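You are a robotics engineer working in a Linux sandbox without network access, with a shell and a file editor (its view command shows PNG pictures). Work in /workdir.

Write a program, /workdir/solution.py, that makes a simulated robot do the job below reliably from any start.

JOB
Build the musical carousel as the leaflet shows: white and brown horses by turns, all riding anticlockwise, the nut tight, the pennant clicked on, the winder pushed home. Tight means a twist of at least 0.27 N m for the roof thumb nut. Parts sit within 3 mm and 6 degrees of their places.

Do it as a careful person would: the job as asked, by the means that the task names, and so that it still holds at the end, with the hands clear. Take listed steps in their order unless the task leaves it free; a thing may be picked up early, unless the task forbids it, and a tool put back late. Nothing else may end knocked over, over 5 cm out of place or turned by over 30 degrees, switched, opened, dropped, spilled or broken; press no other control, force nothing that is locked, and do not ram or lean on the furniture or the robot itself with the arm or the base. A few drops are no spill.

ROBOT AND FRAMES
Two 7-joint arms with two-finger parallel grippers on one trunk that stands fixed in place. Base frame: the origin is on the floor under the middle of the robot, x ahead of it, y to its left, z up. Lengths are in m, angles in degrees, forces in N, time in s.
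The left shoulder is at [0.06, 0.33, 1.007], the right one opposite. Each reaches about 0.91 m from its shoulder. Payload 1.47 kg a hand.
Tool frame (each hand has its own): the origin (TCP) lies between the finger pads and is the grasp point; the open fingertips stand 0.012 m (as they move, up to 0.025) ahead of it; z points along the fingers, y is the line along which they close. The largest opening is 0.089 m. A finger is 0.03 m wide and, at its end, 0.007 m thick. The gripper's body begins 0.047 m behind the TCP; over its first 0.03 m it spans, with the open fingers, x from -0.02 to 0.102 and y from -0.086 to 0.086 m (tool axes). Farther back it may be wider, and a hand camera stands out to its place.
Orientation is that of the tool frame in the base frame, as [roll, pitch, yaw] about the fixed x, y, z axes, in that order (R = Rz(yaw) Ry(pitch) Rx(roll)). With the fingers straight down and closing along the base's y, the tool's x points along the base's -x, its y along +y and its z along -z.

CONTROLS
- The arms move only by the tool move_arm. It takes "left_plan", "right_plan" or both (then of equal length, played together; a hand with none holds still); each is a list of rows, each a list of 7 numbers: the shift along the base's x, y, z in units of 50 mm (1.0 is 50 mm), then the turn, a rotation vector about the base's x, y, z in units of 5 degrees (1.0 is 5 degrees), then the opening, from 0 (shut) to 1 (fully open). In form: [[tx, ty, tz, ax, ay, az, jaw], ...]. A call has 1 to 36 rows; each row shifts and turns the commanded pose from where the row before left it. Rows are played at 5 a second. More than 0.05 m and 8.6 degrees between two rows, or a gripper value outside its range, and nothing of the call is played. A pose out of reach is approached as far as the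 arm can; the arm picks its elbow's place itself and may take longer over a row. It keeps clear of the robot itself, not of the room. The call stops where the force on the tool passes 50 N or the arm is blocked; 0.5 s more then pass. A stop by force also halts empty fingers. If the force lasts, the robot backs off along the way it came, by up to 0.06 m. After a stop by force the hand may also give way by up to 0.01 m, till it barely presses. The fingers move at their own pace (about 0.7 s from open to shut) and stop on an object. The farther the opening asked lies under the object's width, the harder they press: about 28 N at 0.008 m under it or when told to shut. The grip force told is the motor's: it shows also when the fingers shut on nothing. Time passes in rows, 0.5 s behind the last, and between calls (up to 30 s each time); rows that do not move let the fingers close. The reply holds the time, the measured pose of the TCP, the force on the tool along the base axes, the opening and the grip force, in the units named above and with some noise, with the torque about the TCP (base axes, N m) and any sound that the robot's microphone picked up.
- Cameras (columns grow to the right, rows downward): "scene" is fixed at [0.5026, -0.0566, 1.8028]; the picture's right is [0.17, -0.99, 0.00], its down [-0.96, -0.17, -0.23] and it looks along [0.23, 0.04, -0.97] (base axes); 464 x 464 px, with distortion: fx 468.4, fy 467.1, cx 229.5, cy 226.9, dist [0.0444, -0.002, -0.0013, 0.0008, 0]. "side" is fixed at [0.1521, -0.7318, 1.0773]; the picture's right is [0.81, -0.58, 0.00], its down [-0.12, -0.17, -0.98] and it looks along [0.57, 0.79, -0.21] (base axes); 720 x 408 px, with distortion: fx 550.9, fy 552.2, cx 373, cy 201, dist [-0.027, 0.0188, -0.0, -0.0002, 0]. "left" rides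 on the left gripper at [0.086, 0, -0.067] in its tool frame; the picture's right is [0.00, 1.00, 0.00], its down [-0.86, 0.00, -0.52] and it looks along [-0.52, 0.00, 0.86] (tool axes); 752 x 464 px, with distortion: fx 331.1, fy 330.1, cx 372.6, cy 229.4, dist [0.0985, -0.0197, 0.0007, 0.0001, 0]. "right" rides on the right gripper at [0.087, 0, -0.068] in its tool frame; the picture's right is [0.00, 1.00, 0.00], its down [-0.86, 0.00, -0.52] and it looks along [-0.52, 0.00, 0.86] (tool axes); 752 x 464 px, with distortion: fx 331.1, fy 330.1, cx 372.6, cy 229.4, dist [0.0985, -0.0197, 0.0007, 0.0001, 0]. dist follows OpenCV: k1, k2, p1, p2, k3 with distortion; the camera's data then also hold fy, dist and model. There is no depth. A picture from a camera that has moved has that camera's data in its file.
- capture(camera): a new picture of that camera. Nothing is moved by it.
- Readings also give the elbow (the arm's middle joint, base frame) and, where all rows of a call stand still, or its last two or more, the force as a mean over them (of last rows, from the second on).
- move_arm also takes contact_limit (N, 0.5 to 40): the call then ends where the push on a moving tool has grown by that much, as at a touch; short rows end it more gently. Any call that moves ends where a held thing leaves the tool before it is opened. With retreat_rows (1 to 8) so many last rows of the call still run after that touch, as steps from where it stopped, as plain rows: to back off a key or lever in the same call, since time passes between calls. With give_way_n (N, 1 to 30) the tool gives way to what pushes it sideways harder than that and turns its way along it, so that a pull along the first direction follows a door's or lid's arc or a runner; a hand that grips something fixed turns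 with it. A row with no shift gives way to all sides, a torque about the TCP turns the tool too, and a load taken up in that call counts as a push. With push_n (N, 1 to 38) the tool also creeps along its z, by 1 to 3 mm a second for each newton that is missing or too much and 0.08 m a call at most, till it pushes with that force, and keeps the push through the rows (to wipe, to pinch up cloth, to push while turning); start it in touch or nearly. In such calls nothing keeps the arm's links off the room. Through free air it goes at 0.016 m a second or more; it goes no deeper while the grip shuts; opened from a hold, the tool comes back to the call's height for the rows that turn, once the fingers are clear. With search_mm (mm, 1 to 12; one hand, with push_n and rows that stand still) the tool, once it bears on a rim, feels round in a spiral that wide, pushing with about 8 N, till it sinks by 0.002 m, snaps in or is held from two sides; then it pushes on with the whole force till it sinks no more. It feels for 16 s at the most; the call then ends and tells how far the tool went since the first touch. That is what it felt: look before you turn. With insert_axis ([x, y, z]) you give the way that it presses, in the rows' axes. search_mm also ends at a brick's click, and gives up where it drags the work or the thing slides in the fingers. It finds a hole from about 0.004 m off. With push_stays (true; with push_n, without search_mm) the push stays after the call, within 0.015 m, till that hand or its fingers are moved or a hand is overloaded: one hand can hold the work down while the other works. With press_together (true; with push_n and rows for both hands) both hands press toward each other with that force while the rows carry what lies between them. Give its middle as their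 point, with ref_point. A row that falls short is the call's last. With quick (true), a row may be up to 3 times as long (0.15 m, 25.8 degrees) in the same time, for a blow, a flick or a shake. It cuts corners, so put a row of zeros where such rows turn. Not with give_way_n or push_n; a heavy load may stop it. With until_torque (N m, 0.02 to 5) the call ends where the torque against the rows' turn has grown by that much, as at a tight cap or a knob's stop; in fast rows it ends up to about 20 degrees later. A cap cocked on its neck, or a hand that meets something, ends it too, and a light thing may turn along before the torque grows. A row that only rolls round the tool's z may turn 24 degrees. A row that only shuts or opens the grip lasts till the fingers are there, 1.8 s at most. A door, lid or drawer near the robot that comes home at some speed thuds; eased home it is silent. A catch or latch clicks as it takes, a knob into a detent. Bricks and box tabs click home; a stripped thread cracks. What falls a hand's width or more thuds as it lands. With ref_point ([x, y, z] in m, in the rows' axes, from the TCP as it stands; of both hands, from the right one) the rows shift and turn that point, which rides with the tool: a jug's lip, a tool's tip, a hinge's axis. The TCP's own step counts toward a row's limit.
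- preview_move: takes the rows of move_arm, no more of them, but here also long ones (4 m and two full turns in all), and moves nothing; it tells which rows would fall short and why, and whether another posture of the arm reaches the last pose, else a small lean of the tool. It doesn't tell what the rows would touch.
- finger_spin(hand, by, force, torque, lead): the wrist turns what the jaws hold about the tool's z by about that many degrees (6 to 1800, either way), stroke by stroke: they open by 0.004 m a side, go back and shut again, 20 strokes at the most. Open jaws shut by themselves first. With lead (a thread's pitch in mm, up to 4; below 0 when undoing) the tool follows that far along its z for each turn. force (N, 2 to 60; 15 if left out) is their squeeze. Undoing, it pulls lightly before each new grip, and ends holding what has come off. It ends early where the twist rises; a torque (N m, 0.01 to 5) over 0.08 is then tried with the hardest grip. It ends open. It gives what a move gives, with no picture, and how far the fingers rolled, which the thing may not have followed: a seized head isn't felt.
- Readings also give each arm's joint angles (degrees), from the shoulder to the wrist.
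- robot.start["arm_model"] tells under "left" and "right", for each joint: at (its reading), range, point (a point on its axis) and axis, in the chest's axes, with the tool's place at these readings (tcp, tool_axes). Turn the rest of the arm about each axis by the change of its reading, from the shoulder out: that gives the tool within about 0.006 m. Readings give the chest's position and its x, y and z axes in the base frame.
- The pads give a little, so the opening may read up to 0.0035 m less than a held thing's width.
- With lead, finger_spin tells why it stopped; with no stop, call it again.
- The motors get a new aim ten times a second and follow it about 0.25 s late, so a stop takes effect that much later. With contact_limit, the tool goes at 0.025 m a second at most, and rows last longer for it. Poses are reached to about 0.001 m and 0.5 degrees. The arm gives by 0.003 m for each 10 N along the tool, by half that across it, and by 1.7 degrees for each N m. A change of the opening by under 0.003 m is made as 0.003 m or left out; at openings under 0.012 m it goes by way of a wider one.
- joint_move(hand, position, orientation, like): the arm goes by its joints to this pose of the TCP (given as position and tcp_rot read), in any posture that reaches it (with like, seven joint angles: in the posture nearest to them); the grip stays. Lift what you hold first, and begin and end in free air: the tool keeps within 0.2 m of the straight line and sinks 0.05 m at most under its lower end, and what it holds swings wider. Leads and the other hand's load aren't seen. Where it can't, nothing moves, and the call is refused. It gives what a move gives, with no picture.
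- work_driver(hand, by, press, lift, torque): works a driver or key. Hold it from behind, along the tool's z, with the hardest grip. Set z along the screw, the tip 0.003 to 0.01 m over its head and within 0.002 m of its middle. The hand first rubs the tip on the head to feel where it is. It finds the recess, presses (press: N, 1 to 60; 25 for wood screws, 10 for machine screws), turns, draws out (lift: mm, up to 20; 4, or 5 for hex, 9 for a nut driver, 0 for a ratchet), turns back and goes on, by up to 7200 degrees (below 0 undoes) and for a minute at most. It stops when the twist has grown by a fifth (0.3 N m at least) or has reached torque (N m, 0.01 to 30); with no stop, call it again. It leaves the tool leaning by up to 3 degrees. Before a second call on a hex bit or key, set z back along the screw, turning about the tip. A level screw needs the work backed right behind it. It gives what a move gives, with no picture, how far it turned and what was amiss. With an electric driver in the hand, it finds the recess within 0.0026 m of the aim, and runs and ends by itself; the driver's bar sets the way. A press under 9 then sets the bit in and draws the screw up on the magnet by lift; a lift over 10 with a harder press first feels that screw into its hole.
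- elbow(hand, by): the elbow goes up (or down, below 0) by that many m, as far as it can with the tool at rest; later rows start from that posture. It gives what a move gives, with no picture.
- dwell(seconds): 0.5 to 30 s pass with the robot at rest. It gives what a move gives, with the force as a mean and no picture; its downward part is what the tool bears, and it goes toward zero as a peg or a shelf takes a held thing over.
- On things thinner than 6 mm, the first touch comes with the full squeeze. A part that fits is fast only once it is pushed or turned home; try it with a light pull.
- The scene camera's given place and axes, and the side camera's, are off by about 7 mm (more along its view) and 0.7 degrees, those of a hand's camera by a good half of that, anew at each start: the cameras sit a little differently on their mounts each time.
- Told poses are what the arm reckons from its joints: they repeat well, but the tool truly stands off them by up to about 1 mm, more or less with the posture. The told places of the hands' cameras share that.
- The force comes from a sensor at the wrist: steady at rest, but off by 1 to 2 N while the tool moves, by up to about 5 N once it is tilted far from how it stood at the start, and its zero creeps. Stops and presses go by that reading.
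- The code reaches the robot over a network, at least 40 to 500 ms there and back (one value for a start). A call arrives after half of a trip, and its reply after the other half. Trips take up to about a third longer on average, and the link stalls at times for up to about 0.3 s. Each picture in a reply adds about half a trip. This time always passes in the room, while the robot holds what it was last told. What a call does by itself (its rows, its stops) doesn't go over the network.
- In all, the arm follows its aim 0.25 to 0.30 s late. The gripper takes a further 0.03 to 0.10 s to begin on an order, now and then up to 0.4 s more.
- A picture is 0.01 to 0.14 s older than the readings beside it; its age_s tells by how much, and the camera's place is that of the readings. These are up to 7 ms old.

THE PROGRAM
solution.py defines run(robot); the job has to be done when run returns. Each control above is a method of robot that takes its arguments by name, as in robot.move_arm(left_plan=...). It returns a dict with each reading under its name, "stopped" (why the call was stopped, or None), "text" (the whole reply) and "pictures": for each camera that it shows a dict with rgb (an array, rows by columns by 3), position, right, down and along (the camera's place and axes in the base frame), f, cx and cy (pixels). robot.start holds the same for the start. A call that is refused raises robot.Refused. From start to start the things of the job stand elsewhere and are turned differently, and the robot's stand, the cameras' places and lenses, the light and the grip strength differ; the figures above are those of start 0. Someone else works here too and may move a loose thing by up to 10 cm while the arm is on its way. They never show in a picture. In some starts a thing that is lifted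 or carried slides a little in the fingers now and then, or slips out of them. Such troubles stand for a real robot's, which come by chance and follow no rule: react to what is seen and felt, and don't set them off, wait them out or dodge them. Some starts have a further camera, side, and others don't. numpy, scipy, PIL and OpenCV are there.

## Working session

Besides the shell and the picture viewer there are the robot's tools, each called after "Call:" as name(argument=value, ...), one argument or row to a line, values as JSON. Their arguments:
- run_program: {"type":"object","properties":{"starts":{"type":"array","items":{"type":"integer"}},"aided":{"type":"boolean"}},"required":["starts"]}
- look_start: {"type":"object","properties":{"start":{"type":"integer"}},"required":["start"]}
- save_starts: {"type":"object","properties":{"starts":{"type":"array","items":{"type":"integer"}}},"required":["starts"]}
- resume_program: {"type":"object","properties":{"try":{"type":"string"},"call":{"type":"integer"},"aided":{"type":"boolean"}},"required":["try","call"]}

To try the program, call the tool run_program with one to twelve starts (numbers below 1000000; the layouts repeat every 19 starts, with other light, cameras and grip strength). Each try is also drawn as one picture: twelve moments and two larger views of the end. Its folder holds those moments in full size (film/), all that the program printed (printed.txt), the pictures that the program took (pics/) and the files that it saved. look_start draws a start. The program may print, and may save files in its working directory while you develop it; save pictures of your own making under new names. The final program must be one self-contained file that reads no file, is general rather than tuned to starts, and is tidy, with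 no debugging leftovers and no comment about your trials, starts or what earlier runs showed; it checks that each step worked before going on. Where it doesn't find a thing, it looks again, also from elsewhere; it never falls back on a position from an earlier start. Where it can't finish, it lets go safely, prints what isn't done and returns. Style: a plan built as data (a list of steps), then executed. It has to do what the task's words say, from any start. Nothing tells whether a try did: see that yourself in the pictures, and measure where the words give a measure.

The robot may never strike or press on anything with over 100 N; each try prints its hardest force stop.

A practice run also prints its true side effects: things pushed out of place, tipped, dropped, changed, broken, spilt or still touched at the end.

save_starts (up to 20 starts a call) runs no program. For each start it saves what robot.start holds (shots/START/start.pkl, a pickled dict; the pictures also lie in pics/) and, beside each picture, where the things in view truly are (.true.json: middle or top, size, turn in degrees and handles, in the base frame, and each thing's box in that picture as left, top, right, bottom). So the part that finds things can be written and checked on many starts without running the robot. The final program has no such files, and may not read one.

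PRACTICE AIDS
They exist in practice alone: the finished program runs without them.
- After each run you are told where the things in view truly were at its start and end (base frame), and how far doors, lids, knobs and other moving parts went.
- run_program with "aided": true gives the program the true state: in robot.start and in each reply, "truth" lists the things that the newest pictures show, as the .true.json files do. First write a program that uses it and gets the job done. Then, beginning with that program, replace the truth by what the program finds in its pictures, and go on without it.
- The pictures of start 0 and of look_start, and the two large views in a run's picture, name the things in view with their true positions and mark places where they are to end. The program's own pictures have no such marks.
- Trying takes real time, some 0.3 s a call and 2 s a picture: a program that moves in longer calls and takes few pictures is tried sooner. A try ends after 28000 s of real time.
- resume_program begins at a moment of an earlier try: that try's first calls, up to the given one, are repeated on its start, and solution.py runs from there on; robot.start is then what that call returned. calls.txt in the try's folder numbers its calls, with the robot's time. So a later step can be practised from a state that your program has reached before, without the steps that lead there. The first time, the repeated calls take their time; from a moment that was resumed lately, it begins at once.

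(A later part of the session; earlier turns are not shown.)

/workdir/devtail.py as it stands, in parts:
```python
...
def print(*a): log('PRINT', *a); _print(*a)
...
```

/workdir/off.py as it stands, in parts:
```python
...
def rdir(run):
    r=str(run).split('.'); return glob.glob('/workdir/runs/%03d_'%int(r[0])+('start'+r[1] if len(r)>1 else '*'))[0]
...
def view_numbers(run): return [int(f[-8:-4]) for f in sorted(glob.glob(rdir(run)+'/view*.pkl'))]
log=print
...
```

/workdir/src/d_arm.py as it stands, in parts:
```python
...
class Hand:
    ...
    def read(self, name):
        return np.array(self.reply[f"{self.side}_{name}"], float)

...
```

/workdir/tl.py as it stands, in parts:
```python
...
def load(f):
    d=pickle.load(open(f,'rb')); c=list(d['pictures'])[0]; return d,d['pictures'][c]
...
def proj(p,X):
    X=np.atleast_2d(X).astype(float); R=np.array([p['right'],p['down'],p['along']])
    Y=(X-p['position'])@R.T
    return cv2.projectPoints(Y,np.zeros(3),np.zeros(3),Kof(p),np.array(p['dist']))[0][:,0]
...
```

```bash
cd /workdir && cat > pics_pos.py <<'E'
"""pics_pos.py RUN.START FROM TO: the calls of a try, with pictures (number, camera, place)."""
import sys,glob,json,re,numpy as np
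r,s=sys.argv[1].split('.'); d=glob.glob('runs/%03d_start%s'%(int(r),s))[0]
calls=[l.split() for l in open(d+'/calls.txt')]
js=sorted(glob.glob(d+'/pics/*.json'),key=lambda f:int(f.split('/')[-1].split('_')[0])); js=[j for j in js if '/000_' not in j]
caps=[c for c in calls if c[-1]=='capture']
lo,hi=int(sys.argv[2]),int(sys.argv[3])
out=[]
for c in calls:
    n=int(c[0])
    if lo<=n<=hi:
        t=''
        if c[-1]=='capture':
            k=caps.index(c)
            if k<len(js):
                j=json.load(open(js[k])); t=js[k].split('/')[-1][:-5]+'(%.2f %.2f %.2f)'%tuple(j['position'])
        out.append('%s@%.0f%s'%(c[0],float(c[1]),' '+t if t else ''))
print(' | '.join(out))
E
python pics_pos.py 43.131 235 290; echo; python pics_pos.py 43.133 185 260; for r in 36.42 37.61 37.63 38.66 38.67 38.74; do d=$(ls -d runs/0${r%.*}_start${r#*.}); echo == $r; grep -n -B4 -A3 "horse slipped" $d/log.txt | cut -c1-170 | head -12; done
```

```text
235@695 | 236@696 | 237@697 | 238@698 | 239@700 | 240@708 | 241@712 | 242@712 282_left(0.60 -0.05 1.00) | 243@712 283_right(0.63 -0.26 1.03) | 244@714 | 245@716 | 246@720 | 247@723 | 248@725 | 249@728 | 250@729 | 251@731 | 252@731 292_left(0.57 -0.07 0.88) | 253@732 293_right(0.63 -0.26 1.03) | 254@744 | 255@745 | 256@750 | 257@750 298_right(0.59 -0.26 1.00) | 258@752 | 259@754 | 260@755 | 261@757 | 262@758 | 263@760 | 264@761 | 265@764 | 266@768 | 267@776 | 268@781 | 269@781 310_left(0.55 -0.13 0.95) | 270@782 311_right(0.70 -0.31 0.93) | 271@787 | 272@788 | 273@796 | 274@800 | 275@803 | 276@809 | 277@809 319_left(0.67 0.11 0.99) | 278@813 | 279@813 321_left(0.53 0.15 0.98) | 280@821 | 281@822 323_left(0.68 0.29 1.01) | 282@825 | 283@825 325_left(0.53 0.26 0.92) | 284@831 | 285@832 328_left(0.70 0.21 1.05) | 286@836 | 287@841 | 288@842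 331_right(0.66 -0.10 0.99) | 289@846 | 290@846 333_right(0.52 -0.14 0.97)

185@465 | 186@466 | 187@469 | 188@469 221_left(0.71 0.27 0.88) | 189@470 222_right(0.66 -0.01 1.06) | 190@479 | 191@483 | 192@483 226_right(0.57 -0.36 1.00) | 193@485 | 194@487 | 195@488 | 196@490 | 197@492 | 198@498 | 199@499 | 200@500 | 201@504 | 202@509 | 203@517 | 204@518 239_left(0.52 -0.07 0.97) | 205@519 240_right(0.54 -0.55 1.10) | 206@523 | 207@525 | 208@533 | 209@538 | 210@539 246_left(0.67 0.10 0.99) | 211@543 | 212@543 248_left(0.53 0.13 0.98) | 213@552 | 214@552 250_left(0.69 0.27 1.01) | 215@556 | 216@556 252_left(0.53 0.24 0.92) | 217@562 | 218@562 254_left(0.70 0.19 1.05) | 219@567 | 220@572 | 221@573 258_right(0.66 -0.11 0.99) | 222@577 | 223@577 260_right(0.52 -0.15 0.98) | 224@586 | 225@586 262_right(0.68 -0.29 1.01) | 226@591 | 227@591 264_right(0.53 -0.26 0.92) | 228@598 | 229@598 266_right(0.70 -0.21 1.06) | 230@603 | 231@638 | 232@638 271_left(0.72 0.11 0.99) | 233@642 | 234@642 273_left(0.59 0.05 0.98) | 235@651 | 236@652 | 237@653 276_left(0.60 0.25 1.01) | 238@663 | 239@664 278_left(0.69 0.22 1.06) | 240@668 | 241@673 | 242@673 282_right(0.71 -0.13 0.99) | 243@677 | 244@678 284_right(0.59 -0.07 0.97) | 245@686 | 246@688 | 247@688 287_right(0.59 -0.27 1.01) | 248@698 | 249@698 289_right(0.68 -0.24 1.06) | 250@702 | 251@739 | 252@739 293_left(0.61 0.11 0.99) | 253@751 | 254@751 295_left(0.77 0.25 1.01) | 255@755 | 256@755 297_left(0.68 0.29 0.92) | 257@761 | 258@762 299_left(0.70 0.16 1.05) | 259@766 | 260@773
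== 36.42
396- #247 move_ r n2 t523 p[572.6 -333.7 849.9] r[179.6 -14.6 -61.7] F[0.1 0.4 0.2] M[-0.01 0.46 0.09] T[-0.05 0.03 0.01] w11.5 g28 q[10 14 -7 122 -19 40 80]
397- #248 move_ r n4 t525 p[572.8 -333.9 875.8] r[179.6 -14.6 -61.7] F[0.3 0.4 -0.1] T[-0.06 0.03 -0.01] w11.5 g28 q[10 11 -7 121 -18 43 78]
398- #249 move_ r n18 t529 p[685.5 -95.2 925.9] r[179.7 -19.2 16.9] F[0.5 -0.1 -0.2] T[0.02 0.07 0.04] w0.0 g20 q[10 28 12 93 -11 41 11] STOP stopped in row 15 (right han
399-CHECKPOINT 249 trouble cpu 74
400:PRINT Once more, since the second white horse slipped out of the fingers.
401- #250 move_ l n2 t530 p[499.4 479.9 1029.4] r[179.9 -0.1 60.2] F[-0.3 -0.4 -0.8] M[-0.28 -0.22 -0.68] T[0.05 -0.04 0. ] w88.5 g0 q[14 -4 -32 110 -2 73 43]
402- #251 move_ r n2 t531 p[685.5 -95.7 925.7] r[179.8 -19.3 16.7] F[0.5 0.4 0.2] M[0.5 0.31 0.09] T[-0.06 0.08 0.02] w8.0 g0 q[10 28 12 93 -11 40 11]
403- #252 move_ r n13 {'contact_limit': 8} t534 p[666. -100.4 983.7] r[179.8 -19.3 16.7] F[0.2 0.4 -0.1] T[-0.06 0.03 0.01] w8.0 g0 q[10 21 14 94 -9 47 10]
== 37.61
272- #174 move_ r n4 t391 p[573.9 -249.1 876.8] r[-175.7 -22.1 56.9] F[0.2 0.5 -0.5] T[-0.08 0.01 0.01] w12.0 g28 q[-20 12 24 123 25 39 -74]
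273- #175 move_ r n26 t395 p[565.8 -205.5 921.3] r[-176.5 -17.2 37.6] F[0.2 0.4 -0.4] T[-0.07 0.02 0.02] w0.0 g23 q[-12 4 23 125 15 38 -38] STOP stopped in row 4 (right h
274-  | heard: thud
275-CHECKPOINT 175 trouble cpu 67
276:PRINT Once more, since the second brown horse slipped out of the fingers.
277- #176 move_ l n2 t396 p[499.6 479.3 1029.9] r[-179.9 -0.2 59.9] F[0.2 0.2 0.8] M[0.35 0.26 0.73] T[-0.02 0.04 -0.02] w88.8 g0 q[10 -3 -28 110 -2 73 43]
278- #177 move_ r n2 t397 p[566.1 -205.5 921. ] r[-176.4 -17.3 37.7] F[0.3 0.4 -0.5] M[0.21 0.42 -0.4 ] T[-0.06 0.03 0.02] w7.9 g0 q[-12 5 23 124 15 38 -38]
279- #178 move_ r n13 {'contact_limit': 8} t400 p[554.3 -220. 978.9] r[-176.5 -17.3 37.8] F[0.4 0.2 -0.5] T[-0.02 0.05 0.03] w7.9 g0 q[-14 -3 22 122 17 48 -40]
== 37.63
413- #260 move_ r n2 t562 p[583.3 -327.5 847. ] r[-173.3 -42.4 55.1] F[0.6 -0.7 0.6] M[0.43 -0.18 0.66] T[-0.04 0.06 0. ] w11.6 g28 q[-73 36 64 126 21 30 -91]
414- #261 move_ r n4 t564 p[582.8 -327.4 872.8] r[-173.2 -42.4 55. ] F[0.2 0. 0.6] T[-0.06 0.07 -0.04] w11.6 g28 q[-76 33 68 126 22 33 -90]
415- #262 move_ r n29 t567 p[590.5 -269.3 899.7] r[-174.7 -34. 37.7] F[0.2 0.2 0.4] T[-0.03 0.05 -0.04] w0.0 g23 q[-66 16 70 132 30 21 -66] STOP stopped in row 4 (right h
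416-CHECKPOINT 262 trouble cpu 97
417:PRINT Once more, since the first white horse slipped out of the fingers.
418- #263 move_ l n2 t568 p[500.6 481.1 1029.7] r[180. 0. 60.1] F[0.2 0.1 -0.4] M[0.3 0.05 -0.34] T[-0.01 0.04 0. ] w88.7 g0 q[38 -4 -55 109 -4 73 44]
419-  | heard: thud, thud
420- #264 move_ r n2 t570 p[590.5 -269.4 899.7] r[-174.6 -34. 37.7] F[-0.1 0.2 0.1] M[-0.02 0.04 0.23] T[-0.02 0.01 -0.06] w8.1 g0 q[-66 16 70 132 30 21 -66]
== 38.66
451- #279 move_ r n2 t558 p[576.2 -143.2 852.2] r[179.3 -14.5 -61.6] F[0.1 -0.6 0.5] M[0.2 -0.54 0.56] T[0.1 0.01 0. ] w12.2 g28 q[31 23 -7 108 -16 50 96]
452- #280 move_ r n4 t560 p[575.6 -143. 877.4] r[179.3 -14.4 -61.6] F[0.2 -0.9 0.1] T[0.11 0.03 0. ] w12.2 g28 q[31 20 -7 107 -15 54 95]
453- #281 move_ r n15 t562 p[630.8 -100.7 900. ] r[179.7 -17.2 -22. ] F[0.1 -0.4 0.4] T[0.06 0.03 0.02] w0.0 g22 q[26 24 -1 101 -18 45 59] STOP stopped in row 6 (right ha
454-CHECKPOINT 281 trouble cpu 103
455:PRINT Once more, since the second white horse slipped out of the fingers.
456- #282 move_ l n2 t563 p[501.1 480.1 1029.9] r[179.9 0. 59.6] F[-0.1 -0.3 0. ] M[-0.02 -0.32 -0.01] T[0.03 -0.02 0.01] w88.9 g0 q[12 -3 -31 109 -2 73 42]
457- #283 move_ r n2 t564 p[630.8 -100.8 900. ] r[179.7 -17.2 -22. ] F[0.3 -0.5 0.4] M[0.32 -0.62 0.35] T[0.07 0.05 0.02] w8.0 g0 q[26 24 -1 101 -18 45 59]
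458- #284 move_ r n13 {'contact_limit': 8} t567 p[613.8 -94.2 957.1] r[179.7 -17.2 -22. ] F[0.3 -0.7 0.4] T[0.1 0.06 0.03] w8.0 g0 q[27 18 0 100 -17 53 58]
== 38.67
438- #270 move_ r n2 t621 p[585.3 -303.3 848.6] r[179.2 -14.8 -60.2] F[0.2 -0.1 -0.2] T[0. 0.03 0.01] w27.6 g0 q[54 24 -49 119 6 40 64]
439- #271 move_ r n2 t623 p[585.3 -303.3 848.5] r[179.2 -14.8 -60.2] F[0. 0.2 -0.2] M[0.11 0.05 -0.18] T[-0.03 0.05 0. ] w11.5 g28 q[54 24 -49 119 6 40 64]
440- #272 move_ r n4 t624 p[585.5 -302.9 873.7] r[179.2 -14.7 -60.2] F[0.2 0.1 -0.6] T[-0.04 0.02 -0.01] w0.0 g23 q[56 21 -51 118 4 43 65] STOP stopped in row 4 (right ha
441-CHECKPOINT 272 trouble cpu 125
442:PRINT Once more, since the second white horse slipped out of the fingers.
443- #273 move_ l n2 t626 p[498.9 478.5 1029.7] r[-179.7 -0.1 60. ] F[-0.6 -0.6 0.2] M[-0.27 -0.67 0.24] T[0.09 -0.06 0. ] w88.8 g0 q[-2 -3 -16 110 -1 73 42]
444- #274 move_ r n2 t627 p[585.4 -303. 873.6] r[179.2 -14.7 -60.2] F[0.3 0.1 -0.5] M[0.21 0.11 -0.55] T[-0.04 0.04 -0.01] w7.9 g0 q[56 21 -51 118 4 43 65]
445- #275 move_ r n12 {'contact_limit': 8} t630 p[578.3 -289.7 932. ] r[179.2 -14.7 -60.1] F[0.5 0.1 -0.5] T[-0.05 0.07 -0.01] w7.9 g0 q[61 14 -54 115 -3 52 70]
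== 38.74
559- #353 move_ r n4 t863 p[570.2 -132.6 876.1] r[-179.8 -14. -62.3] F[-0.6 -0.2 -1. ] T[-0.01 -0.1 0.02] w12.0 g27 q[ 4 22 25 107 -28 56 106]
560- #354 move_ r n15 t865 p[608. -105.8 891.7] r[179.8 -15.9 -35.5] F[-0.1 0.2 -0.8] T[-0.05 -0.07 0. ] w0.0 g20 q[ 3 25 27 102 -32 53 82] STOP stopped in row 4 (right h
561-  | heard: thud
562-CHECKPOINT 354 trouble cpu 154
563:PRINT Once more, since the second white horse slipped out of the fingers.
564- #355 move_ l n2 t866 p[500.1 480. 1031. ] r[180. 0.2 60.1] F[0. -0.1 0.1] M[0.12 -0.13 0.13] T[0.02 0.01 0.02] w88.8 g0 q[ 0 -3 -18 109 -1 74 42]
565-  | heard: thud
566- #356 move_ r n2 t867 p[608.3 -105.5 891.7] r[179.8 -15.9 -35.6] F[-0.8 -0.4 -0.7] M[-0.61 -0.15 -0.65] T[0.03 -0.13 0.02] w7.9 g0 q[ 3 25 27 102 -32 53 82]
```

```bash
cd /workdir && python pics_pos.py 43.131 180 236 && python - <<'E'
from PIL import Image
import glob
def sheet(d,names,out):
    ims=[Image.open(f'{d}/pics/{n}.png').convert('RGB') for n in names]
    W,H=ims[0].size; S=Image.new('RGB',(W*2,H*((len(ims)+1)//2)))
    for i,im in enumerate(ims): S.paste(im,((i%2)*W,(i//2)*H))
    S.save(out)
sheet('runs/043_start131',['282_left','283_right','292_left','293_right','298_right','311_right'],'v/s131.png')
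sheet('runs/043_start133',['226_right','239_left','240_right','264_right'],'v/s133.png')
E
```

```text
180@524 | 181@533 | 182@533 217_left(0.69 0.15 0.82) | 183@534 | 184@537 | 185@538 | 186@540 | 187@541 | 188@548 | 189@549 | 190@550 | 191@556 | 192@558 | 193@559 | 194@562 | 195@564 | 196@569 | 197@572 | 198@581 | 199@582 | 200@586 | 201@586 237_left(0.55 -0.08 0.90) | 202@587 238_right(0.70 -0.27 0.88) | 203@591 | 204@592 | 205@600 | 206@601 | 207@605 | 208@611 | 209@611 246_left(0.67 0.11 0.99) | 210@615 | 211@615 248_left(0.53 0.15 0.98) | 212@624 | 213@624 250_left(0.68 0.29 1.01) | 214@627 | 215@627 252_left(0.53 0.26 0.92) | 216@633 | 217@634 255_left(0.70 0.21 1.05) | 218@638 | 219@643 | 220@643 258_right(0.65 -0.10 0.99) | 221@648 | 222@648 260_right(0.52 -0.14 0.98) | 223@656 | 224@657 262_right(0.67 -0.28 1.01) | 225@660 | 226@660 264_right(0.53 -0.25 0.92) | 227@666 | 228@666 266_right(0.69 -0.20 1.06) | 229@671 | 230@688 | 231@689 270_left(0.69 0.15 0.83) | 232@690 | 233@692 | 234@694 | 235@695 | 236@696
```

View /workdir/v/s131.png

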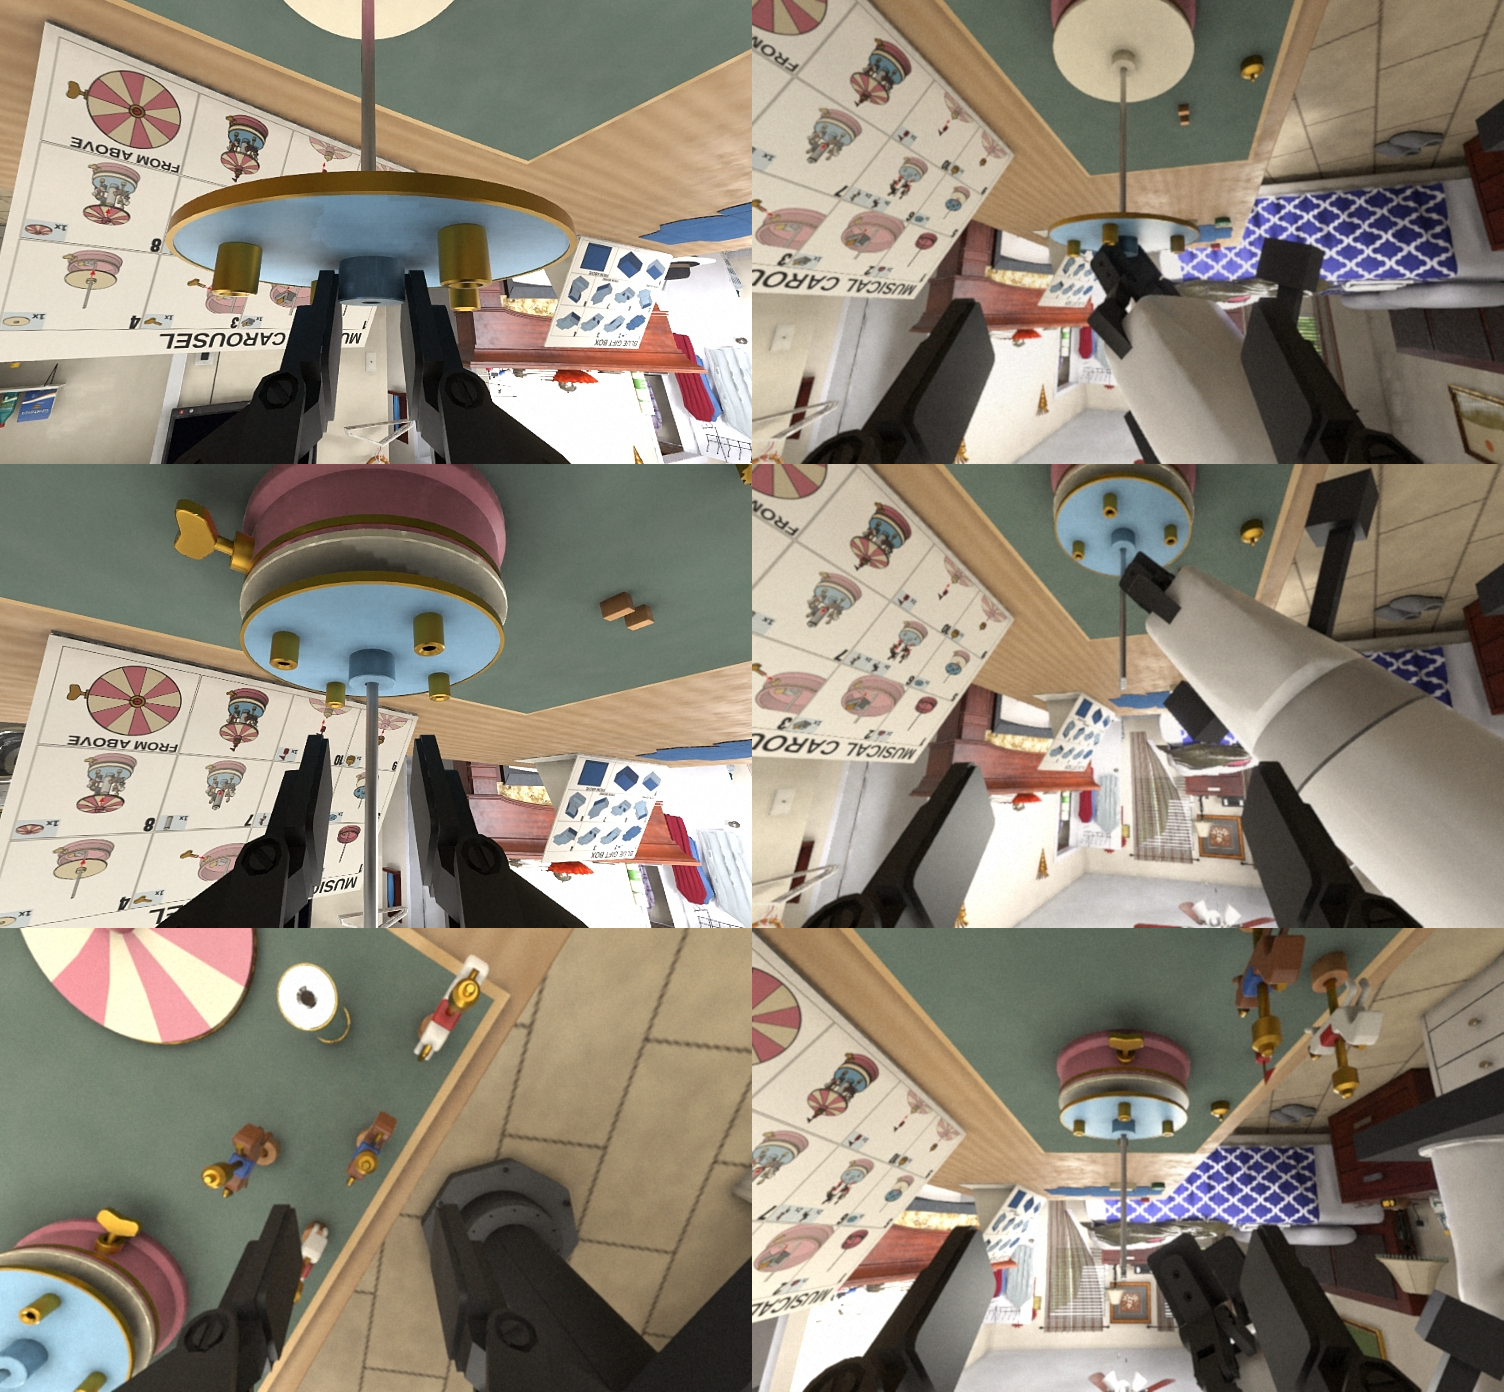

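```bash
cd /workdir && cat > t36.py <<'E'
from off import *
import re
for run,call in (('36.42',249),('37.61',175),('37.63',262),('38.66',281),('38.67',272),('38.74',354)):
    ns=view_numbers(run); seen=[]
    before=[n for n in ns if n<call][-1]
    def horses(n): return [t for t in pickle.load(open(rdir(run)+'/view%04d.pkl'%n,'rb'))['truth'] if 'horse' in t['name']]
    print(run,'before',[(t['name'][:5],np.round(np.array(t['centre'])*1000).astype(int).tolist()) for t in horses(before)])
    for n in [n for n in ns if call<n<call+45]:
        for t in horses(n):
            k=(t['name'][:5],tuple(np.round(np.array(t['centre'])*100).astype(int)))
            if t['tilt']>10 and k not in seen: seen.append(k); print('   after',n,t['name'][:5],np.round(np.array(t['centre'])*1000),'tilt',t['tilt'],'yaw',t['yaw'])
E
python t36.py; cat exp/drop.py; sed -n 1,200p devtail.py | grep -n "^def \|^class "
```

```text
36.42 before [('white', [705, 29, 856]), ('brown', [661, -12, 856]), ('white', [571, -332, 797]), ('brown', [752, -14, 856])]
   after 256 white [ 582. -119.  755.] tilt 90 yaw 134.0
37.61 before [('white', [575, -151, 797]), ('brown', [573, -241, 797]), ('white', [571, -331, 797]), ('brown', [707, -63, 855])]
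   after 182 brown [ 615. -224.  755.] tilt 90 yaw -99.0
37.63 before [('white', [582, -139, 797]), ('brown', [665, -1, 856]), ('white', [582, -319, 797]), ('brown', [753, 1, 856])]
   after 269 white [694.  84.   6.] tilt 90 yaw 52.0
38.66 before [('white', [575, -141, 797]), ('brown', [661, 0, 856]), ('white', [706, 42, 856]), ('brown', [750, -3, 856])]
   after 288 white [ 672. -107.  755.] tilt 90 yaw -75.0
38.67 before [('white', [705, 65, 856]), ('brown', [755, 24, 856]), ('white', [583, -301, 797]), ('brown', [664, 17, 856])]
38.74 before [('white', [569, -131, 797]), ('brown', [656, 8, 856]), ('white', [700, 51, 856]), ('brown', [746, 4, 856])]
   after 361 white [ 629. -312.    6.] tilt 90 yaw -177.0
@guarded
def run(robot):
    spy = begin(robot); bench = Bench(spy); bench.survey(); bench.left = len(PLAN); checkpoint("surveyed")
    rng = np.random.default_rng(int(robot.start["pictures"]["scene"]["f"] * 1000) + int(1e4 * abs(robot.start["left_position"][0])))
    small = list(rng.permutation(["movement", "winder", "nut", "pennant", "column"])[:4])
    names = small + [rng.choice([n for n in bench.parts if "horse" in n])] + [rng.choice(["cover", "platform", "roof"])] * int(rng.random() < 0.5)
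    bench.expect_all_in_place = lambda views: None
    for name in names:
        step = next(s for s in PLAN if s.part == name)
        if "horse" in name: step = replace(step, base="drum", seat=shift(z=0.055) @ in_socket(0)[0], wheel=0)
        task = Task(bench, step)
        try:
            task.choose(*bench.hands); task.grasp(); hand, part = task.hand, task.part
            part.attach(hand); hand.move(shift(z=0.025) @ hand.pose, pace=0.008)
            poses = hand.route(hand.bringing(step.before(task.goal)), bench.obstacles(hand))
            k = int(rng.integers(0, 4)); log("DROP", name, k, len(poses))
            if k: hand.move(*poses[:k])
            hand.held = None; part.parent = None; part.local = None
            hand.opening = task.grip.wide; hand.move(*poses[k:k + 2], pause=2); hand.move(shift(z=0.05) @ hand.pose)
        except Trouble as t:
            log("SKIP", t); bench.stand_back()
    bench.stand_back(); checkpoint("dropped")
    bench.tour(bench.look); bench.look_down(); checkpoint("toured")
5:def fmt(T): return '[%.2f %.2f %.2f | %.2f %.2f yaw %.2f]' % (*(T[:3, 3] * 1000), *rotvec(T @ turn(z=-yaw_of(T)))[:2], yaw_of(T))
6:class Spy:
33:def log(*a):
38:def print(*a): log('PRINT', *a); _print(*a)
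41:def _vi(self, picture, camera, fingers=(), told=None):
50:def _bi(self, robot):
54:def plain(o): return {k: v for k, v in vars(o).items() if isinstance(v, (np.ndarray, float, int, bool, str, type(None), np.floating, np.bool_)) and k not in ('surface', 'stand', 'period', 'rest', 'held')}
55:def state_of(b):
61:def restore(b, st):
70:def checkpoint(tag):
73:def begin(robot):
77:def truth(*words):
80:def guarded(f):
85:def near(*parts):
93:def scores(b, views):
```

```bash
cd /workdir && python t24.py 42.112,42.113 horse 2>&1 | tail -12; python pics_pos.py 43.126 640 860 | cut -c1-3000
```

```text
42.112
first brown horse   20 rows, near edge 0 (632 -177 25) (706 -119 25) (706 -119 85) (700 -40 77) 0.9s
second brown horse  25 rows, near edge 3 (566 -220 25) (620 -195 51) (654 5 85) (701 50 78) 2.5s
first white horse   32 rows, near edge 8 (564 -310 25) (704 125 265) (701 50 77) 3.1s
second white horse  24 rows, near edge 2 (569 -130 25) (649 -130 25) (706 -119 25) (706 -119 85) (700 -40 77) 0.9s
42.113
first brown horse   20 rows, near edge 0 (637 -173 25) (710 -119 25) (710 -119 85) (704 -37 77) 0.8s
second brown horse  32 rows, near edge 10 (571 -217 25) (620 -195 51) (620 -45 51) (608 80 51) (704 53 78) 2.8s
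first white horse   32 rows, near edge 7 (569 -307 25) (708 125 265) (704 53 78) 3.2s
second white horse  24 rows, near edge 2 (573 -127 25) (653 -127 25) (710 -119 25) (710 -119 85) (704 -37 77) 0.9s
640@1429 | 641@1430 | 642@1432 | 643@1432 | 644@1434 | 645@1435 | 646@1435 700_left(0.71 0.04 1.08) | 647@1438 | 648@1439 | 649@1440 | 650@1441 | 651@1442 | 652@1444 | 653@1445 | 654@1446 | 655@1447 | 656@1448 | 657@1449 | 658@1450 | 659@1452 | 660@1453 | 661@1454 | 662@1455 | 663@1456 | 664@1457 | 665@1458 | 666@1459 | 667@1461 | 668@1462 722_left(0.71 0.04 1.08) | 669@1464 | 670@1466 | 671@1466 | 672@1468 | 673@1469 | 674@1470 | 675@1471 | 676@1472 | 677@1474 | 678@1475 | 679@1476 | 680@1477 | 681@1478 | 682@1479 | 683@1480 | 684@1481 | 685@1482 | 686@1483 | 687@1484 | 688@1485 | 689@1487 | 690@1487 745_left(0.71 0.04 1.08) | 691@1490 | 692@1491 | 693@1492 | 694@1493 | 695@1494 | 696@1495 | 697@1497 | 698@1498 | 699@1499 | 700@1500 | 701@1501 | 702@1502 | 703@1503 | 704@1504 | 705@1506 | 706@1507 | 707@1508 | 708@1509 | 709@1510 | 710@1511 | 711@1512 | 712@1513 767_left(0.71 0.04 1.08) | 713@1515 | 714@1517 | 715@1518 | 716@1519 | 717@1520 | 718@1521 | 719@1522 | 720@1524 | 721@1524 | 722@1526 | 723@1527 | 724@1528 | 725@1529 | 726@1530 | 727@1531 | 728@1532 | 729@1533 | 730@1534 | 731@1536 | 732@1536 | 733@1538 | 734@1538 789_left(0.71 0.04 1.08) | 735@1541 | 736@1542 | 737@1543 | 738@1544 | 739@1545 | 740@1546 | 741@1548 | 742@1549 | 743@1550 | 744@1551 | 745@1552 | 746@1553 | 747@1554 | 748@1556 | 749@1557 | 750@1558 | 751@1559 | 752@1560 | 753@1561 | 754@1562 | 755@1564 | 756@1564 812_left(0.71 0.05 1.08) | 757@1566 | 758@1568 | 759@1569 | 760@1570 | 761@1571 | 762@1572 | 763@1574 | 764@1575 | 765@1576 | 766@1577 | 767@1578 | 768@1579 | 769@1580 | 770@1581 | 771@1582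 | 772@1583 | 773@1584 | 774@1585 | 775@1586 | 776@1588 | 777@1589 | 778@1589 834_left(0.71 0.05 1.08) | 779@1592 | 780@1593 | 781@1594 | 782@1596 | 783@1597 | 784@1598 | 785@1599 | 786@1600 | 787@1602 | 788@1602 | 789@1604 | 790@1605 | 791@1606 | 792@1607 | 793@1608 | 794@1609 | 795@1610 | 796@1611 | 797@1612 | 798@1613 | 799@1615 | 800@1615 856_left(0.71 0.05 1.08) | 801@1618 | 802@1619 | 803@1620 | 804@1621 | 805@1622 | 806@1623 | 807@1625 | 808@1626 | 809@1627 | 810@1628 | 811@1629 | 812@1630 | 813@1631 | 814@1632 | 815@1633 | 816@1634 | 817@1636 | 818@1636 | 819@1638 | 820@1639 | 821@1640 | 822@1640 878_left(0.71 0.05 1.08) | 823@1643 | 824@1644 | 825@1645 | 826@1646 | 827@1648 | 828@1649 | 829@1650 | 830@1651 | 831@1652 | 832@1653 | 833@1654 | 834@1655 | 835@1656 | 836@1658 | 837@1659 | 838@1660 | 839@1661 | 840@1662 | 841@1663 | 842@1664 | 843@1665 | 844@1666 901_left(0.71 0.05 1.08) | 845@1668 | 846@1670 | 847@1671 | 848@1672 | 849@1673 | 850@1674 | 851@1675 | 852@1676 | 853@1678 | 854@1679 | 855@1680 | 856@1681 | 857@1682 | 858@1683 | 859@1684 | 860@1685
```

```bash
cd /workdir && cat > t37.py <<'E'
from off import *
import re
for d in sorted(glob.glob('runs/034_start*')):
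    run='34.'+d.split('start')[-1]; L=open(d+'/log.txt').read().split('\n')
    for i,l in enumerate(L):
        if 'DROP' in l and 'horse' in l:
            print(run,l.strip(),[re.search(r'p\[.*?\]',x).group(0) for x in L[i-1:i+3] if 'p[' in x])
    seen={}
    for n in view_numbers(run)[-12:]:
        for t in pickle.load(open(rdir(run)+'/view%04d.pkl'%n,'rb'))['truth']:
            if 'horse' in t['name'] and t['tilt']>10: seen[t['name']]=(np.round(np.array(t['centre'])*1000),t['tilt'],t['yaw'])
    print('    ',seen)
E
python t37.py; python pics_pos.py 43.126 1040 1130 | cut -c1-2500; cat devtail.py | sed -n 1,100p
```

```text
34.24 DROP second brown horse 0 13 ['p[647.3 -182.7 870.9]', 'p[657.9 -160.4 879.7]', 'p[657.3 -159.8 929.1]']
     {}
34.25 DROP second white horse 3 13 ['p[580.8 -138.7 871.9]', 'p[612.6 -115.6 884.2]', 'p[634.2 -101. 893. ]']
     {'white carousel horse': (array([ 651., -118.,  755.]), 90, -117.0)}
34.26 DROP second white horse 1 13 ['p[581. -136.7 871.1]', 'p[591.9 -129.5 875.9]', 'p[612.6 -113.5 884.3]']
     {'white carousel horse': (array([ 629., -181.,  778.]), 114, 99.0)}
34.27 DROP second white horse 3 13 ['p[585.2 -144.3 870.7]', 'p[617.2 -122.2 882.9]', 'p[637.2 -105.6 892.8]']
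     {'white carousel horse': (array([676., -97., 755.]), 90, -72.0)}
34.28 DROP second brown horse 2 14 ['p[637.8 -187.6 872.8]', 'p[647.6 -166.4 880.4]', 'p[657.7 -145.9 888.2]']
     {'brown carousel horse': (array([ 698., -159.,  755.]), 90, -84.0)}
34.29 DROP second white horse 2 13 ['p[580.9 -120.9 871.6]', 'p[602. -105.7 881. ]', 'p[622.1 -89.9 888.2]']
     {'white carousel horse': (array([ 645., -109.,  755.]), 90, -114.0)}
34.30 DROP second brown horse 2 13 ['p[646.3 -183.7 870.6]', 'p[656.9 -160.5 879.4]', 'p[667. -137.3 887.3]']
     {'brown carousel horse': (array([ 712., -193.,  772.]), 75, -49.0)}
34.31 DROP first white horse 1 20 ['p[582.1 -299.2 870.7]', 'p[588.8 -283.4 891.4]', 'p[600.7 -248.8 935.6]']
     {'white carousel horse': (array([ 676., -319.,  755.]), 90, -117.0)}
34.32 DROP second white horse 1 13 ['p[581.7 -138.4 870.8]', 'p[592.1 -130.5 876. ]', 'p[613.5 -116. 883.8]']
     {'white carousel horse': (array([ 627., -130.,  755.]), 90, -117.0)}
34.33 DROP second brown horse 2 17 ['p[577.2 -210.4 870.5]', 'p[568.8 -195.7 928.2]', 'p[565.3 -187.2 956.5]']
     {'brown carousel horse': (array([ 616., -199.,  755.]), 90, -113.0)}
1040@2282 | 1041@2282 1104_left(0.66 0.28 0.82) | 1042@2283 1105_right(0.44 0.12 0.83) | 1043@2285 | 1044@2286 | 1045@2288 | 1046@2289 | 1047@2291 | 1048@2292 1111_left(0.66 0.30 0.87) | 1049@2292 1112_right(0.44 0.12 0.83) | 1050@2294 | 1051@2296 | 1052@2300 | 1053@2308 | 1054@2310 | 1055@2319 | 1056@2321 | 1057@2322 1120_left(0.54 -0.14 0.82) | 1058@2327 1121_right(0.55 -0.55 1.10) | 1059@2330 | 1060@2331 | 1061@2340 | 1062@2342 | 1063@2347 | 1064@2348 1127_left(0.67 0.12 0.99) | 1065@2352 | 1066@2352 1129_left(0.53 0.16 0.98) | 1067@2361 | 1068@2361 1131_left(0.69 0.30 1.01) | 1069@2365 | 1070@2365 1133_left(0.54 0.27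 0.92) | 1071@2371 | 1072@2371 1135_left(0.71 0.22 1.06) | 1073@2376 | 1074@2381 | 1075@2382 1139_right(0.67 -0.09 0.99) | 1076@2386 | 1077@2386 1141_right(0.54 -0.13 0.98) | 1078@2394 | 1079@2395 1143_right(0.69 -0.27 1.01) | 1080@2398 | 1081@2399 1145_right(0.54 -0.24 0.92) | 1082@2405 | 1083@2405 1147_right(0.71 -0.19 1.06) | 1084@2409 | 1085@2443 | 1086@2444 1150_left(0.66 0.30 0.87) | 1087@2446 | 1088@2448 | 1089@2449 | 1090@2450 | 1091@2452 | 1092@2454 | 1093@2456 | 1094@2464 | 1095@2466 | 1096@2466 1160_left(0.66 0.28 0.82) | 1097@2467 1161_right(0.43 0.12 0.83) | 1098@2469 | 1099@2470 | 1100@2472 | 1101@2474 | 1102@2474 1166_left(0.66 0.29 0.87) | 1103@2475 1167_right(0.43 0.12 0.83) | 1104@2513 | 1105@2515 | 1106@2516 | 1107@2517 1172_left(0.66 0.30 0.87) | 1108@2519 | 1109@2521 | 1110@2522 | 1111@2524 | 1112@2525 | 1113@2526 | 1114@2528 | 1115@2529 | 1116@2531 | 1117@2540 | 1118@2541 | 1119@2542 1184_left(0.66 0.28 0.82) | 1120@2542 1185_right(0.44 0.12 0.83) | 1121@2544 | 1122@2545 | 1123@2547 | 1124@2548 | 1125@2551 | 1126@2551 1191_left(0.66 0.30 0.87) | 1127@2552 1192_right(0.44 0.12 0.83) | 1128@2590 | 1129@2592 | 1130@2594

# ======================================================================= DEV ONLY
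import pickle, sys, time, base64, zlib, traceback
np.set_printoptions(precision=2, suppress=True, linewidth=200)
def fmt(T): return '[%.2f %.2f %.2f | %.2f %.2f yaw %.2f]' % (*(T[:3, 3] * 1000), *rotvec(T @ turn(z=-yaw_of(T)))[:2], yaw_of(T))
class Spy:
    def __init__(s, robot, calls=0):
        s.robot, s.start, s.Refused, s.calls, s.truth = robot, dict(robot.start), robot.Refused, calls, {}; s.last = s.start
    def __getattr__(s, name):
        if name.startswith('__'): raise AttributeError(name)
        def call(**k):
            try: r = getattr(s.robot, name)(**k)
            except s.Refused as e:
                log('   REFUSED', name, e); raise
            s.calls += 1
            if name == 'capture':
                log('  #%d capture %s' % (s.calls, k['camera']))
                if 'truth' in r: s.truth = r['truth']
                return r
            if name == 'preview_move':
                log('  #%d preview %s' % (s.calls, r['text'])); return r
            s.last = r
            hs = [h for h in ('left', 'right') if h + '_plan' in k or k.get('hand') == h] or ['left', 'right']
            opt = {a: (np.round(b, 3).tolist() if not isinstance(b, (str, bool)) else b) for a, b in k.items() if not a.endswith('_plan') and a not in ('like', 'position', 'orientation', 'hand')}
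            for h in hs:
                log('  #%d %s %s n%d %s t%.0f p%s r%s F%s%s T%s w%.1f g%.0f q%s%s' % (s.calls, name[:5], h[0], len(k.get(h + '_plan', [])), opt or '', r['time'], np.array(r[h + '_position']) * 1000, np.array(r[h + '_tcp_rot']), np.array(r[h + '_force']),
                    ' M%s' % np.array(r[h + '_mean force']) if h + '_mean force' in r else '', np.array(r[h + '_ft_torque']), r[h + '_width'] * 1000, r[h + '_grip_force'], np.array(r[h + '_joint angles']).round().astype(int), ' STOP ' + str(r['stopped']).split('; the commanded pose now lies')[0].replace('the force on the tool changed by as much as was asked', 'touch') if r['stopped'] else ''))
            for l in r['text'].split('\n'):
                if not l.startswith(('time', 'left_', 'right_', 'chest', 'truth')) and 'joints allow' not in l and 'stops so far' not in l and l.strip() and l.strip() not in str(r['stopped']): log('       |', l)
            return r
        return call
_LOG = None
def log(*a):
    global _LOG
    if _LOG is None: _LOG = open('log.txt', 'w')
    _LOG.write(' '.join(' '.join(str(x).split()) if isinstance(x, np.ndarray) else str(x) for x in a).replace('[ ', '[').replace('  ', ' ').replace('  ', ' ') + '\n'); _LOG.flush()
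_print = print
def print(*a): log('PRINT', *a); _print(*a)
DEV = {}
_view_init = View.__init__
def _vi(self, picture, camera, fingers=(), told=None):
    _view_init(self, picture, camera, fingers, told)
    b = DEV.get('bench'); self.number = DEV['spy'].calls
    if b is None: return
    side = next((h.side for h in b.hands if h.camera is camera), 'scene')
    pic = {k: v for k, v in picture.items() if k != 'rgb'}
    pickle.dump(dict(pic=pic, png=cv2.imencode('.png', np.asarray(picture['rgb'], np.uint8))[1], side=side, state=state_of(b), truth=DEV['spy'].truth), open('view%04d.pkl' % self.number, 'wb'))
View.__init__ = _vi
_bench_init = Bench.__init__
def _bi(self, robot):
    _bench_init(self, robot); DEV['bench'] = self
    if RESUME: restore(self, RESUME)
Bench.__init__ = _bi
def plain(o): return {k: v for k, v in vars(o).items() if isinstance(v, (np.ndarray, float, int, bool, str, type(None), np.floating, np.bool_)) and k not in ('surface', 'stand', 'period', 'rest', 'held')}
def state_of(b):
    return dict(calls=DEV['spy'].calls, model={k: DEV['spy'].start[k] for k in ('arm_model', 'chest position', 'chest axes')},
                readings={k: v for k, v in DEV['spy'].last.items() if k not in ('pictures', 'truth', 'arm_model')},
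                board=b.board.pose, overhead=vars(b.overhead).copy(), parts={n: dict(plain(p), parent=p.parent and getattr(p.parent, 'name', None) or p.parent and p.parent.side) for n, p in b.parts.items()},
                stands=[(s.name, s.solids is HOLDER, s.pose) for s in b.stands], bench=plain(b),
                hands=[dict(camera=vars(h.camera).copy(), plain=plain(h), held=h.held and h.held.name) for h in b.hands])
def restore(b, st):
    b.board.pose = b.leaflet.pose = st['board']; vars(b.overhead).update(st['overhead']); vars(b).update(st['bench'])
    for n, p in st['parts'].items():
        p = dict(p)
        if 'pose' in p: p['local'] = p.pop('pose')
        vars(b.parts[n]).update(p); b.parts[n].parent = {**b.parts, 'left': b.hands[0], 'right': b.hands[1], None: None}[p.get('parent')]
    b.stands = [Body(n, HOLDER if k else REST, p) for n, k, p in st['stands']]
    for h, d in zip(b.hands, st['hands']):
        vars(h.camera).update(d['camera']); vars(h).update(d['plain']); h.held = d['held'] and b.parts[d['held']]
def checkpoint(tag):
    st = state_of(DEV['bench']); st['tag'] = tag
    pickle.dump(st, open('state%04d.pkl' % st['calls'], 'wb')); log('CHECKPOINT', st['calls'], tag, 'cpu %.0f' % time.process_time())
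def begin(robot):
    spy = DEV['spy'] = Spy(robot, RESUME['calls'] if RESUME else 0)
    if RESUME: spy.start = {**RESUME['readings'], **{k: v for k, v in spy.start.items() if v is not None}, **RESUME['model']}; spy.last = spy.start
    return spy
def truth(*words):
    T = DEV['spy'].truth; T = T if isinstance(T, list) else T.get('things', [])
    log('TRUTH', *['%s %s yaw %s tilt %s z%s;' % (x['name'], x['centre'], x['yaw'], x['tilt'], x['foot_top_z']) for x in T if any(w in x['name'] for w in words)])
def guarded(f):
    def run(robot):
        try: f(robot)
        except Exception: log(traceback.format_exc()[-700:]); _print('EXCEPTION')
    return run
def near(*parts):
    T = DEV['spy'].truth
    for p in parts:
        c = apply(p.pose, (p.surface.min(0) + p.surface.max(0)) / 2); key = p.name.split()[-1]
        xs = [x for x in T if x['name'].endswith(key)]
        if xs:
            x = min(xs, key=lambda x: norm(c - x['centre']))
            log('TRUE', p.name, x['centre'], 'off', (np.array(x['centre']) - c) * 1000, 'yaw', x['yaw'], 'believed %.1f' % yaw_of(p.pose), 'tilt', x['tilt'], x['foot_top_z'])
def scores(b, views):
    out = []
    for p in b.parts.values():
        m = edge_marks(views, p, b.things) if p.pose is not None else []
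        if len(m) > 5: out.append('%s %d/%d' % (''.join(w[0] for w in p.name.split()[:-1]) + p.name.split()[-1][:3], 100 * m.mean(), len(m)))
    return ' '.join(out)
```

```bash
cd /workdir && cat > exp/slip_fall.py <<'E'
import numpy as np
OPEN = OPENING
def run(robot):
    def go(rows, tag):
        r = robot.move_arm(right_plan=[[*np.array(x) / 50, 0, 0, 0, OPEN / 89] for x in rows])
        print(tag, np.round(np.array(r["right_position"]) * 1000), r["right_tcp_rot"], "w", r["right_width"], "g", r["right_grip_force"], r.get("heard"), r["stopped"])
        return r["stopped"]
    go([(0, 0, 0)] * 2, "shut")
    if not go([(0, 0, 6.25)] * 4, "lift"):
        for leg in ROUTE:
            if go([leg[:3]] * leg[3], "carry"): break
    robot.dwell(seconds=2)
E
mk(){ sed "s/= OPENING/= $1/; s/in ROUTE/in $2/" exp/slip_fall.py > solution.py; }; mk 0 "[(5,15,8,28)]"; cat solution.py | head -3
```

```text
import numpy as np
OPEN = 0
def run(robot):
```

Call:
resume_program(
  try="runs/043_start133",
  call=195,
)

```text
start 133: the program ran to its end; ended at 497 s after 4 calls; force stops 0; side effects: mc horse2 on the floor; picture: runs/044_start133/film.png
truly, at the start (base frame, m): carousel drum middle [0.704, -0.012, 0.854], turned -91.0 degrees; music movement middle [0.582, 0.157, 0.762], turned -91.0 degrees; drum cover middle [0.779, 0.268, 0.756], turned -91.0 degrees; carousel platform middle [0.62, 0.274, 0.758], turned -91.0 degrees; white carousel horse middle [0.573, -0.146, 0.797], turned -91.0 degrees; brown carousel horse middle [0.572, -0.236, 0.797], turned -91.0 degrees; white carousel horse middle [0.57, -0.326, 0.797], turned -91.0 degrees; brown carousel horse middle [0.637, -0.192, 0.797], turned -91.0 degrees; mirror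 column middle [0.634, -0.295, 0.792], turned -91.0 degrees; carousel roof middle [0.759, -0.287, 0.769], turned -91.0 degrees; carousel winder middle [0.657, 0.155, 0.764], turned -91.0 degrees; roof thumb nut middle [0.576, 0.082, 0.761], turned -91.0 degrees; carousel pennant middle [0.573, -0.055, 0.768], turned -91.0 degrees; carousel project board middle [0.704, -0.011, 0.751], turned -91.0 degrees
truly, at the end (base frame, m): carousel drum middle [0.704, -0.01, 0.854], turned -91.0 degrees; music movement middle [0.704, -0.038, 0.774], turned -92.0 degrees; drum cover middle [0.704, -0.009, 0.796], turned -91.0 degrees; carousel platform middle [0.704, -0.008, 0.813], turned -93.0 degrees; white carousel horse middle [0.574, -0.147, 0.797], turned -91.0 degrees; brown carousel horse middle [0.659, -0.008, 0.856], turned -93.0 degrees; white carousel horse middle [-0.35, -0.323, 0.006], turned -128.0 degrees; brown carousel horse middle [0.749, -0.009, 0.856], turned 86.0 degrees; mirror column middle [0.634, -0.294, 0.792], turned -91.0 degrees; carousel roof middle [0.759, -0.287, 0.769], turned -91.0 degrees; carousel winder middle [0.702, -0.082, 0.773], turned -91.0 degrees; roof thumb nut middle [0.576, 0.082, 0.761], turned -91.0 degrees; carousel pennant middle [0.573, -0.055, 0.768], turned -91.0 degrees; carousel project board middle [0.704, -0.011, 0.751], turned -91.0 degrees
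shut [ 571. -335.  847.] [-173.4, -42.5, 54.7] w 0.0116 g 27.8 None None
lift [ 571. -336.  872.] [-173.4, -42.5, 54.7] w 0.0116 g 27.9 None None
carry [ 610. -218.  934.] [-173.4, -42.5, 54.7] w 0.0 g 22.5 None stopped in row 8 (right hand): the held thing left the tool; the commanded pose is now the measured one
```

```bash
cd /workdir; mk(){ sed "s/= OPENING/= $1/; s/in ROUTE/in $2/" exp/slip_fall.py > solution.py; }; mk 10 "[(5,15,8,28)]"; head -3 solution.py
```

```text
import numpy as np
OPEN = 10
def run(robot):
```

Call:
resume_program(
  try="runs/043_start133",
  call=195,
)

```text
start 133: the program ran to its end; ended at 501 s after 4 calls; force stops 0; side effects: mc horse2 is still touched; picture: runs/045_start133/film.png
truly, at the start (base frame, m): carousel drum middle [0.704, -0.012, 0.854], turned -91.0 degrees; music movement middle [0.582, 0.157, 0.762], turned -91.0 degrees; drum cover middle [0.779, 0.268, 0.756], turned -91.0 degrees; carousel platform middle [0.62, 0.274, 0.758], turned -91.0 degrees; white carousel horse middle [0.573, -0.146, 0.797], turned -91.0 degrees; brown carousel horse middle [0.572, -0.236, 0.797], turned -91.0 degrees; white carousel horse middle [0.57, -0.326, 0.797], turned -91.0 degrees; brown carousel horse middle [0.637, -0.192, 0.797], turned -91.0 degrees; mirror column middle [0.634, -0.295, 0.792], turned -91.0 degrees; carousel roof middle [0.759, -0.287, 0.769], turned -91.0 degrees; carousel winder middle [0.657, 0.155, 0.764], turned -91.0 degrees; roof thumb nut middle [0.576, 0.082, 0.761], turned -91.0 degrees; carousel pennant middle [0.573, -0.055, 0.768], turned -91.0 degrees; carousel project board middle [0.704, -0.011, 0.751], turned -91.0 degrees
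truly, at the end (base frame, m): carousel drum middle [0.704, -0.01, 0.854], turned -91.0 degrees; drum cover middle [0.704, -0.009, 0.796], turned -91.0 degrees; carousel platform middle [0.704, -0.008, 0.813], turned -93.0 degrees; white carousel horse middle [0.574, -0.147, 0.797], turned -91.0 degrees; brown carousel horse middle [0.659, -0.008, 0.856], turned -93.0 degrees; white carousel horse middle [0.711, 0.093, 1.046], turned -91.0 degrees; brown carousel horse middle [0.749, -0.009, 0.856], turned 86.0 degrees; mirror column middle [0.634, -0.294, 0.792], turned -91.0 degrees; carousel roof middle [0.759, -0.287, 0.769], turned -91.0 degrees; carousel winder middle [0.702, -0.082, 0.773], turned -91.0 degrees; roof thumb nut middle [0.576, 0.082, 0.761], turned -91.0 degrees; carousel pennant middle [0.573, -0.055, 0.768], turned -91.0 degrees; carousel project board middle [0.704, -0.011, 0.751], turned -91.0 degrees; carousel leaflet middle [1.025, -0.029, 0.873], turned -96.0 degrees
shut [ 571. -335.  847.] [-173.4, -42.5, 54.7] w 0.0116 g 17.5 None None
lift [ 571. -336.  871.] [-173.4, -42.5, 54.7] w 0.0116 g 17.6 None None
carry [ 712.   84. 1096.] [-173.6, -42.8, 54.9] w 0.0116 g 17.6 None None
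```

```bash
cd /workdir; mk(){ sed "s/= OPENING/= $1/; s/in ROUTE/in $2/" exp/slip_fall.py > solution.py; }; mk 8 "[(5,15,8,28)]"; head -3 solution.py
```

```text
import numpy as np
OPEN = 8
def run(robot):
```

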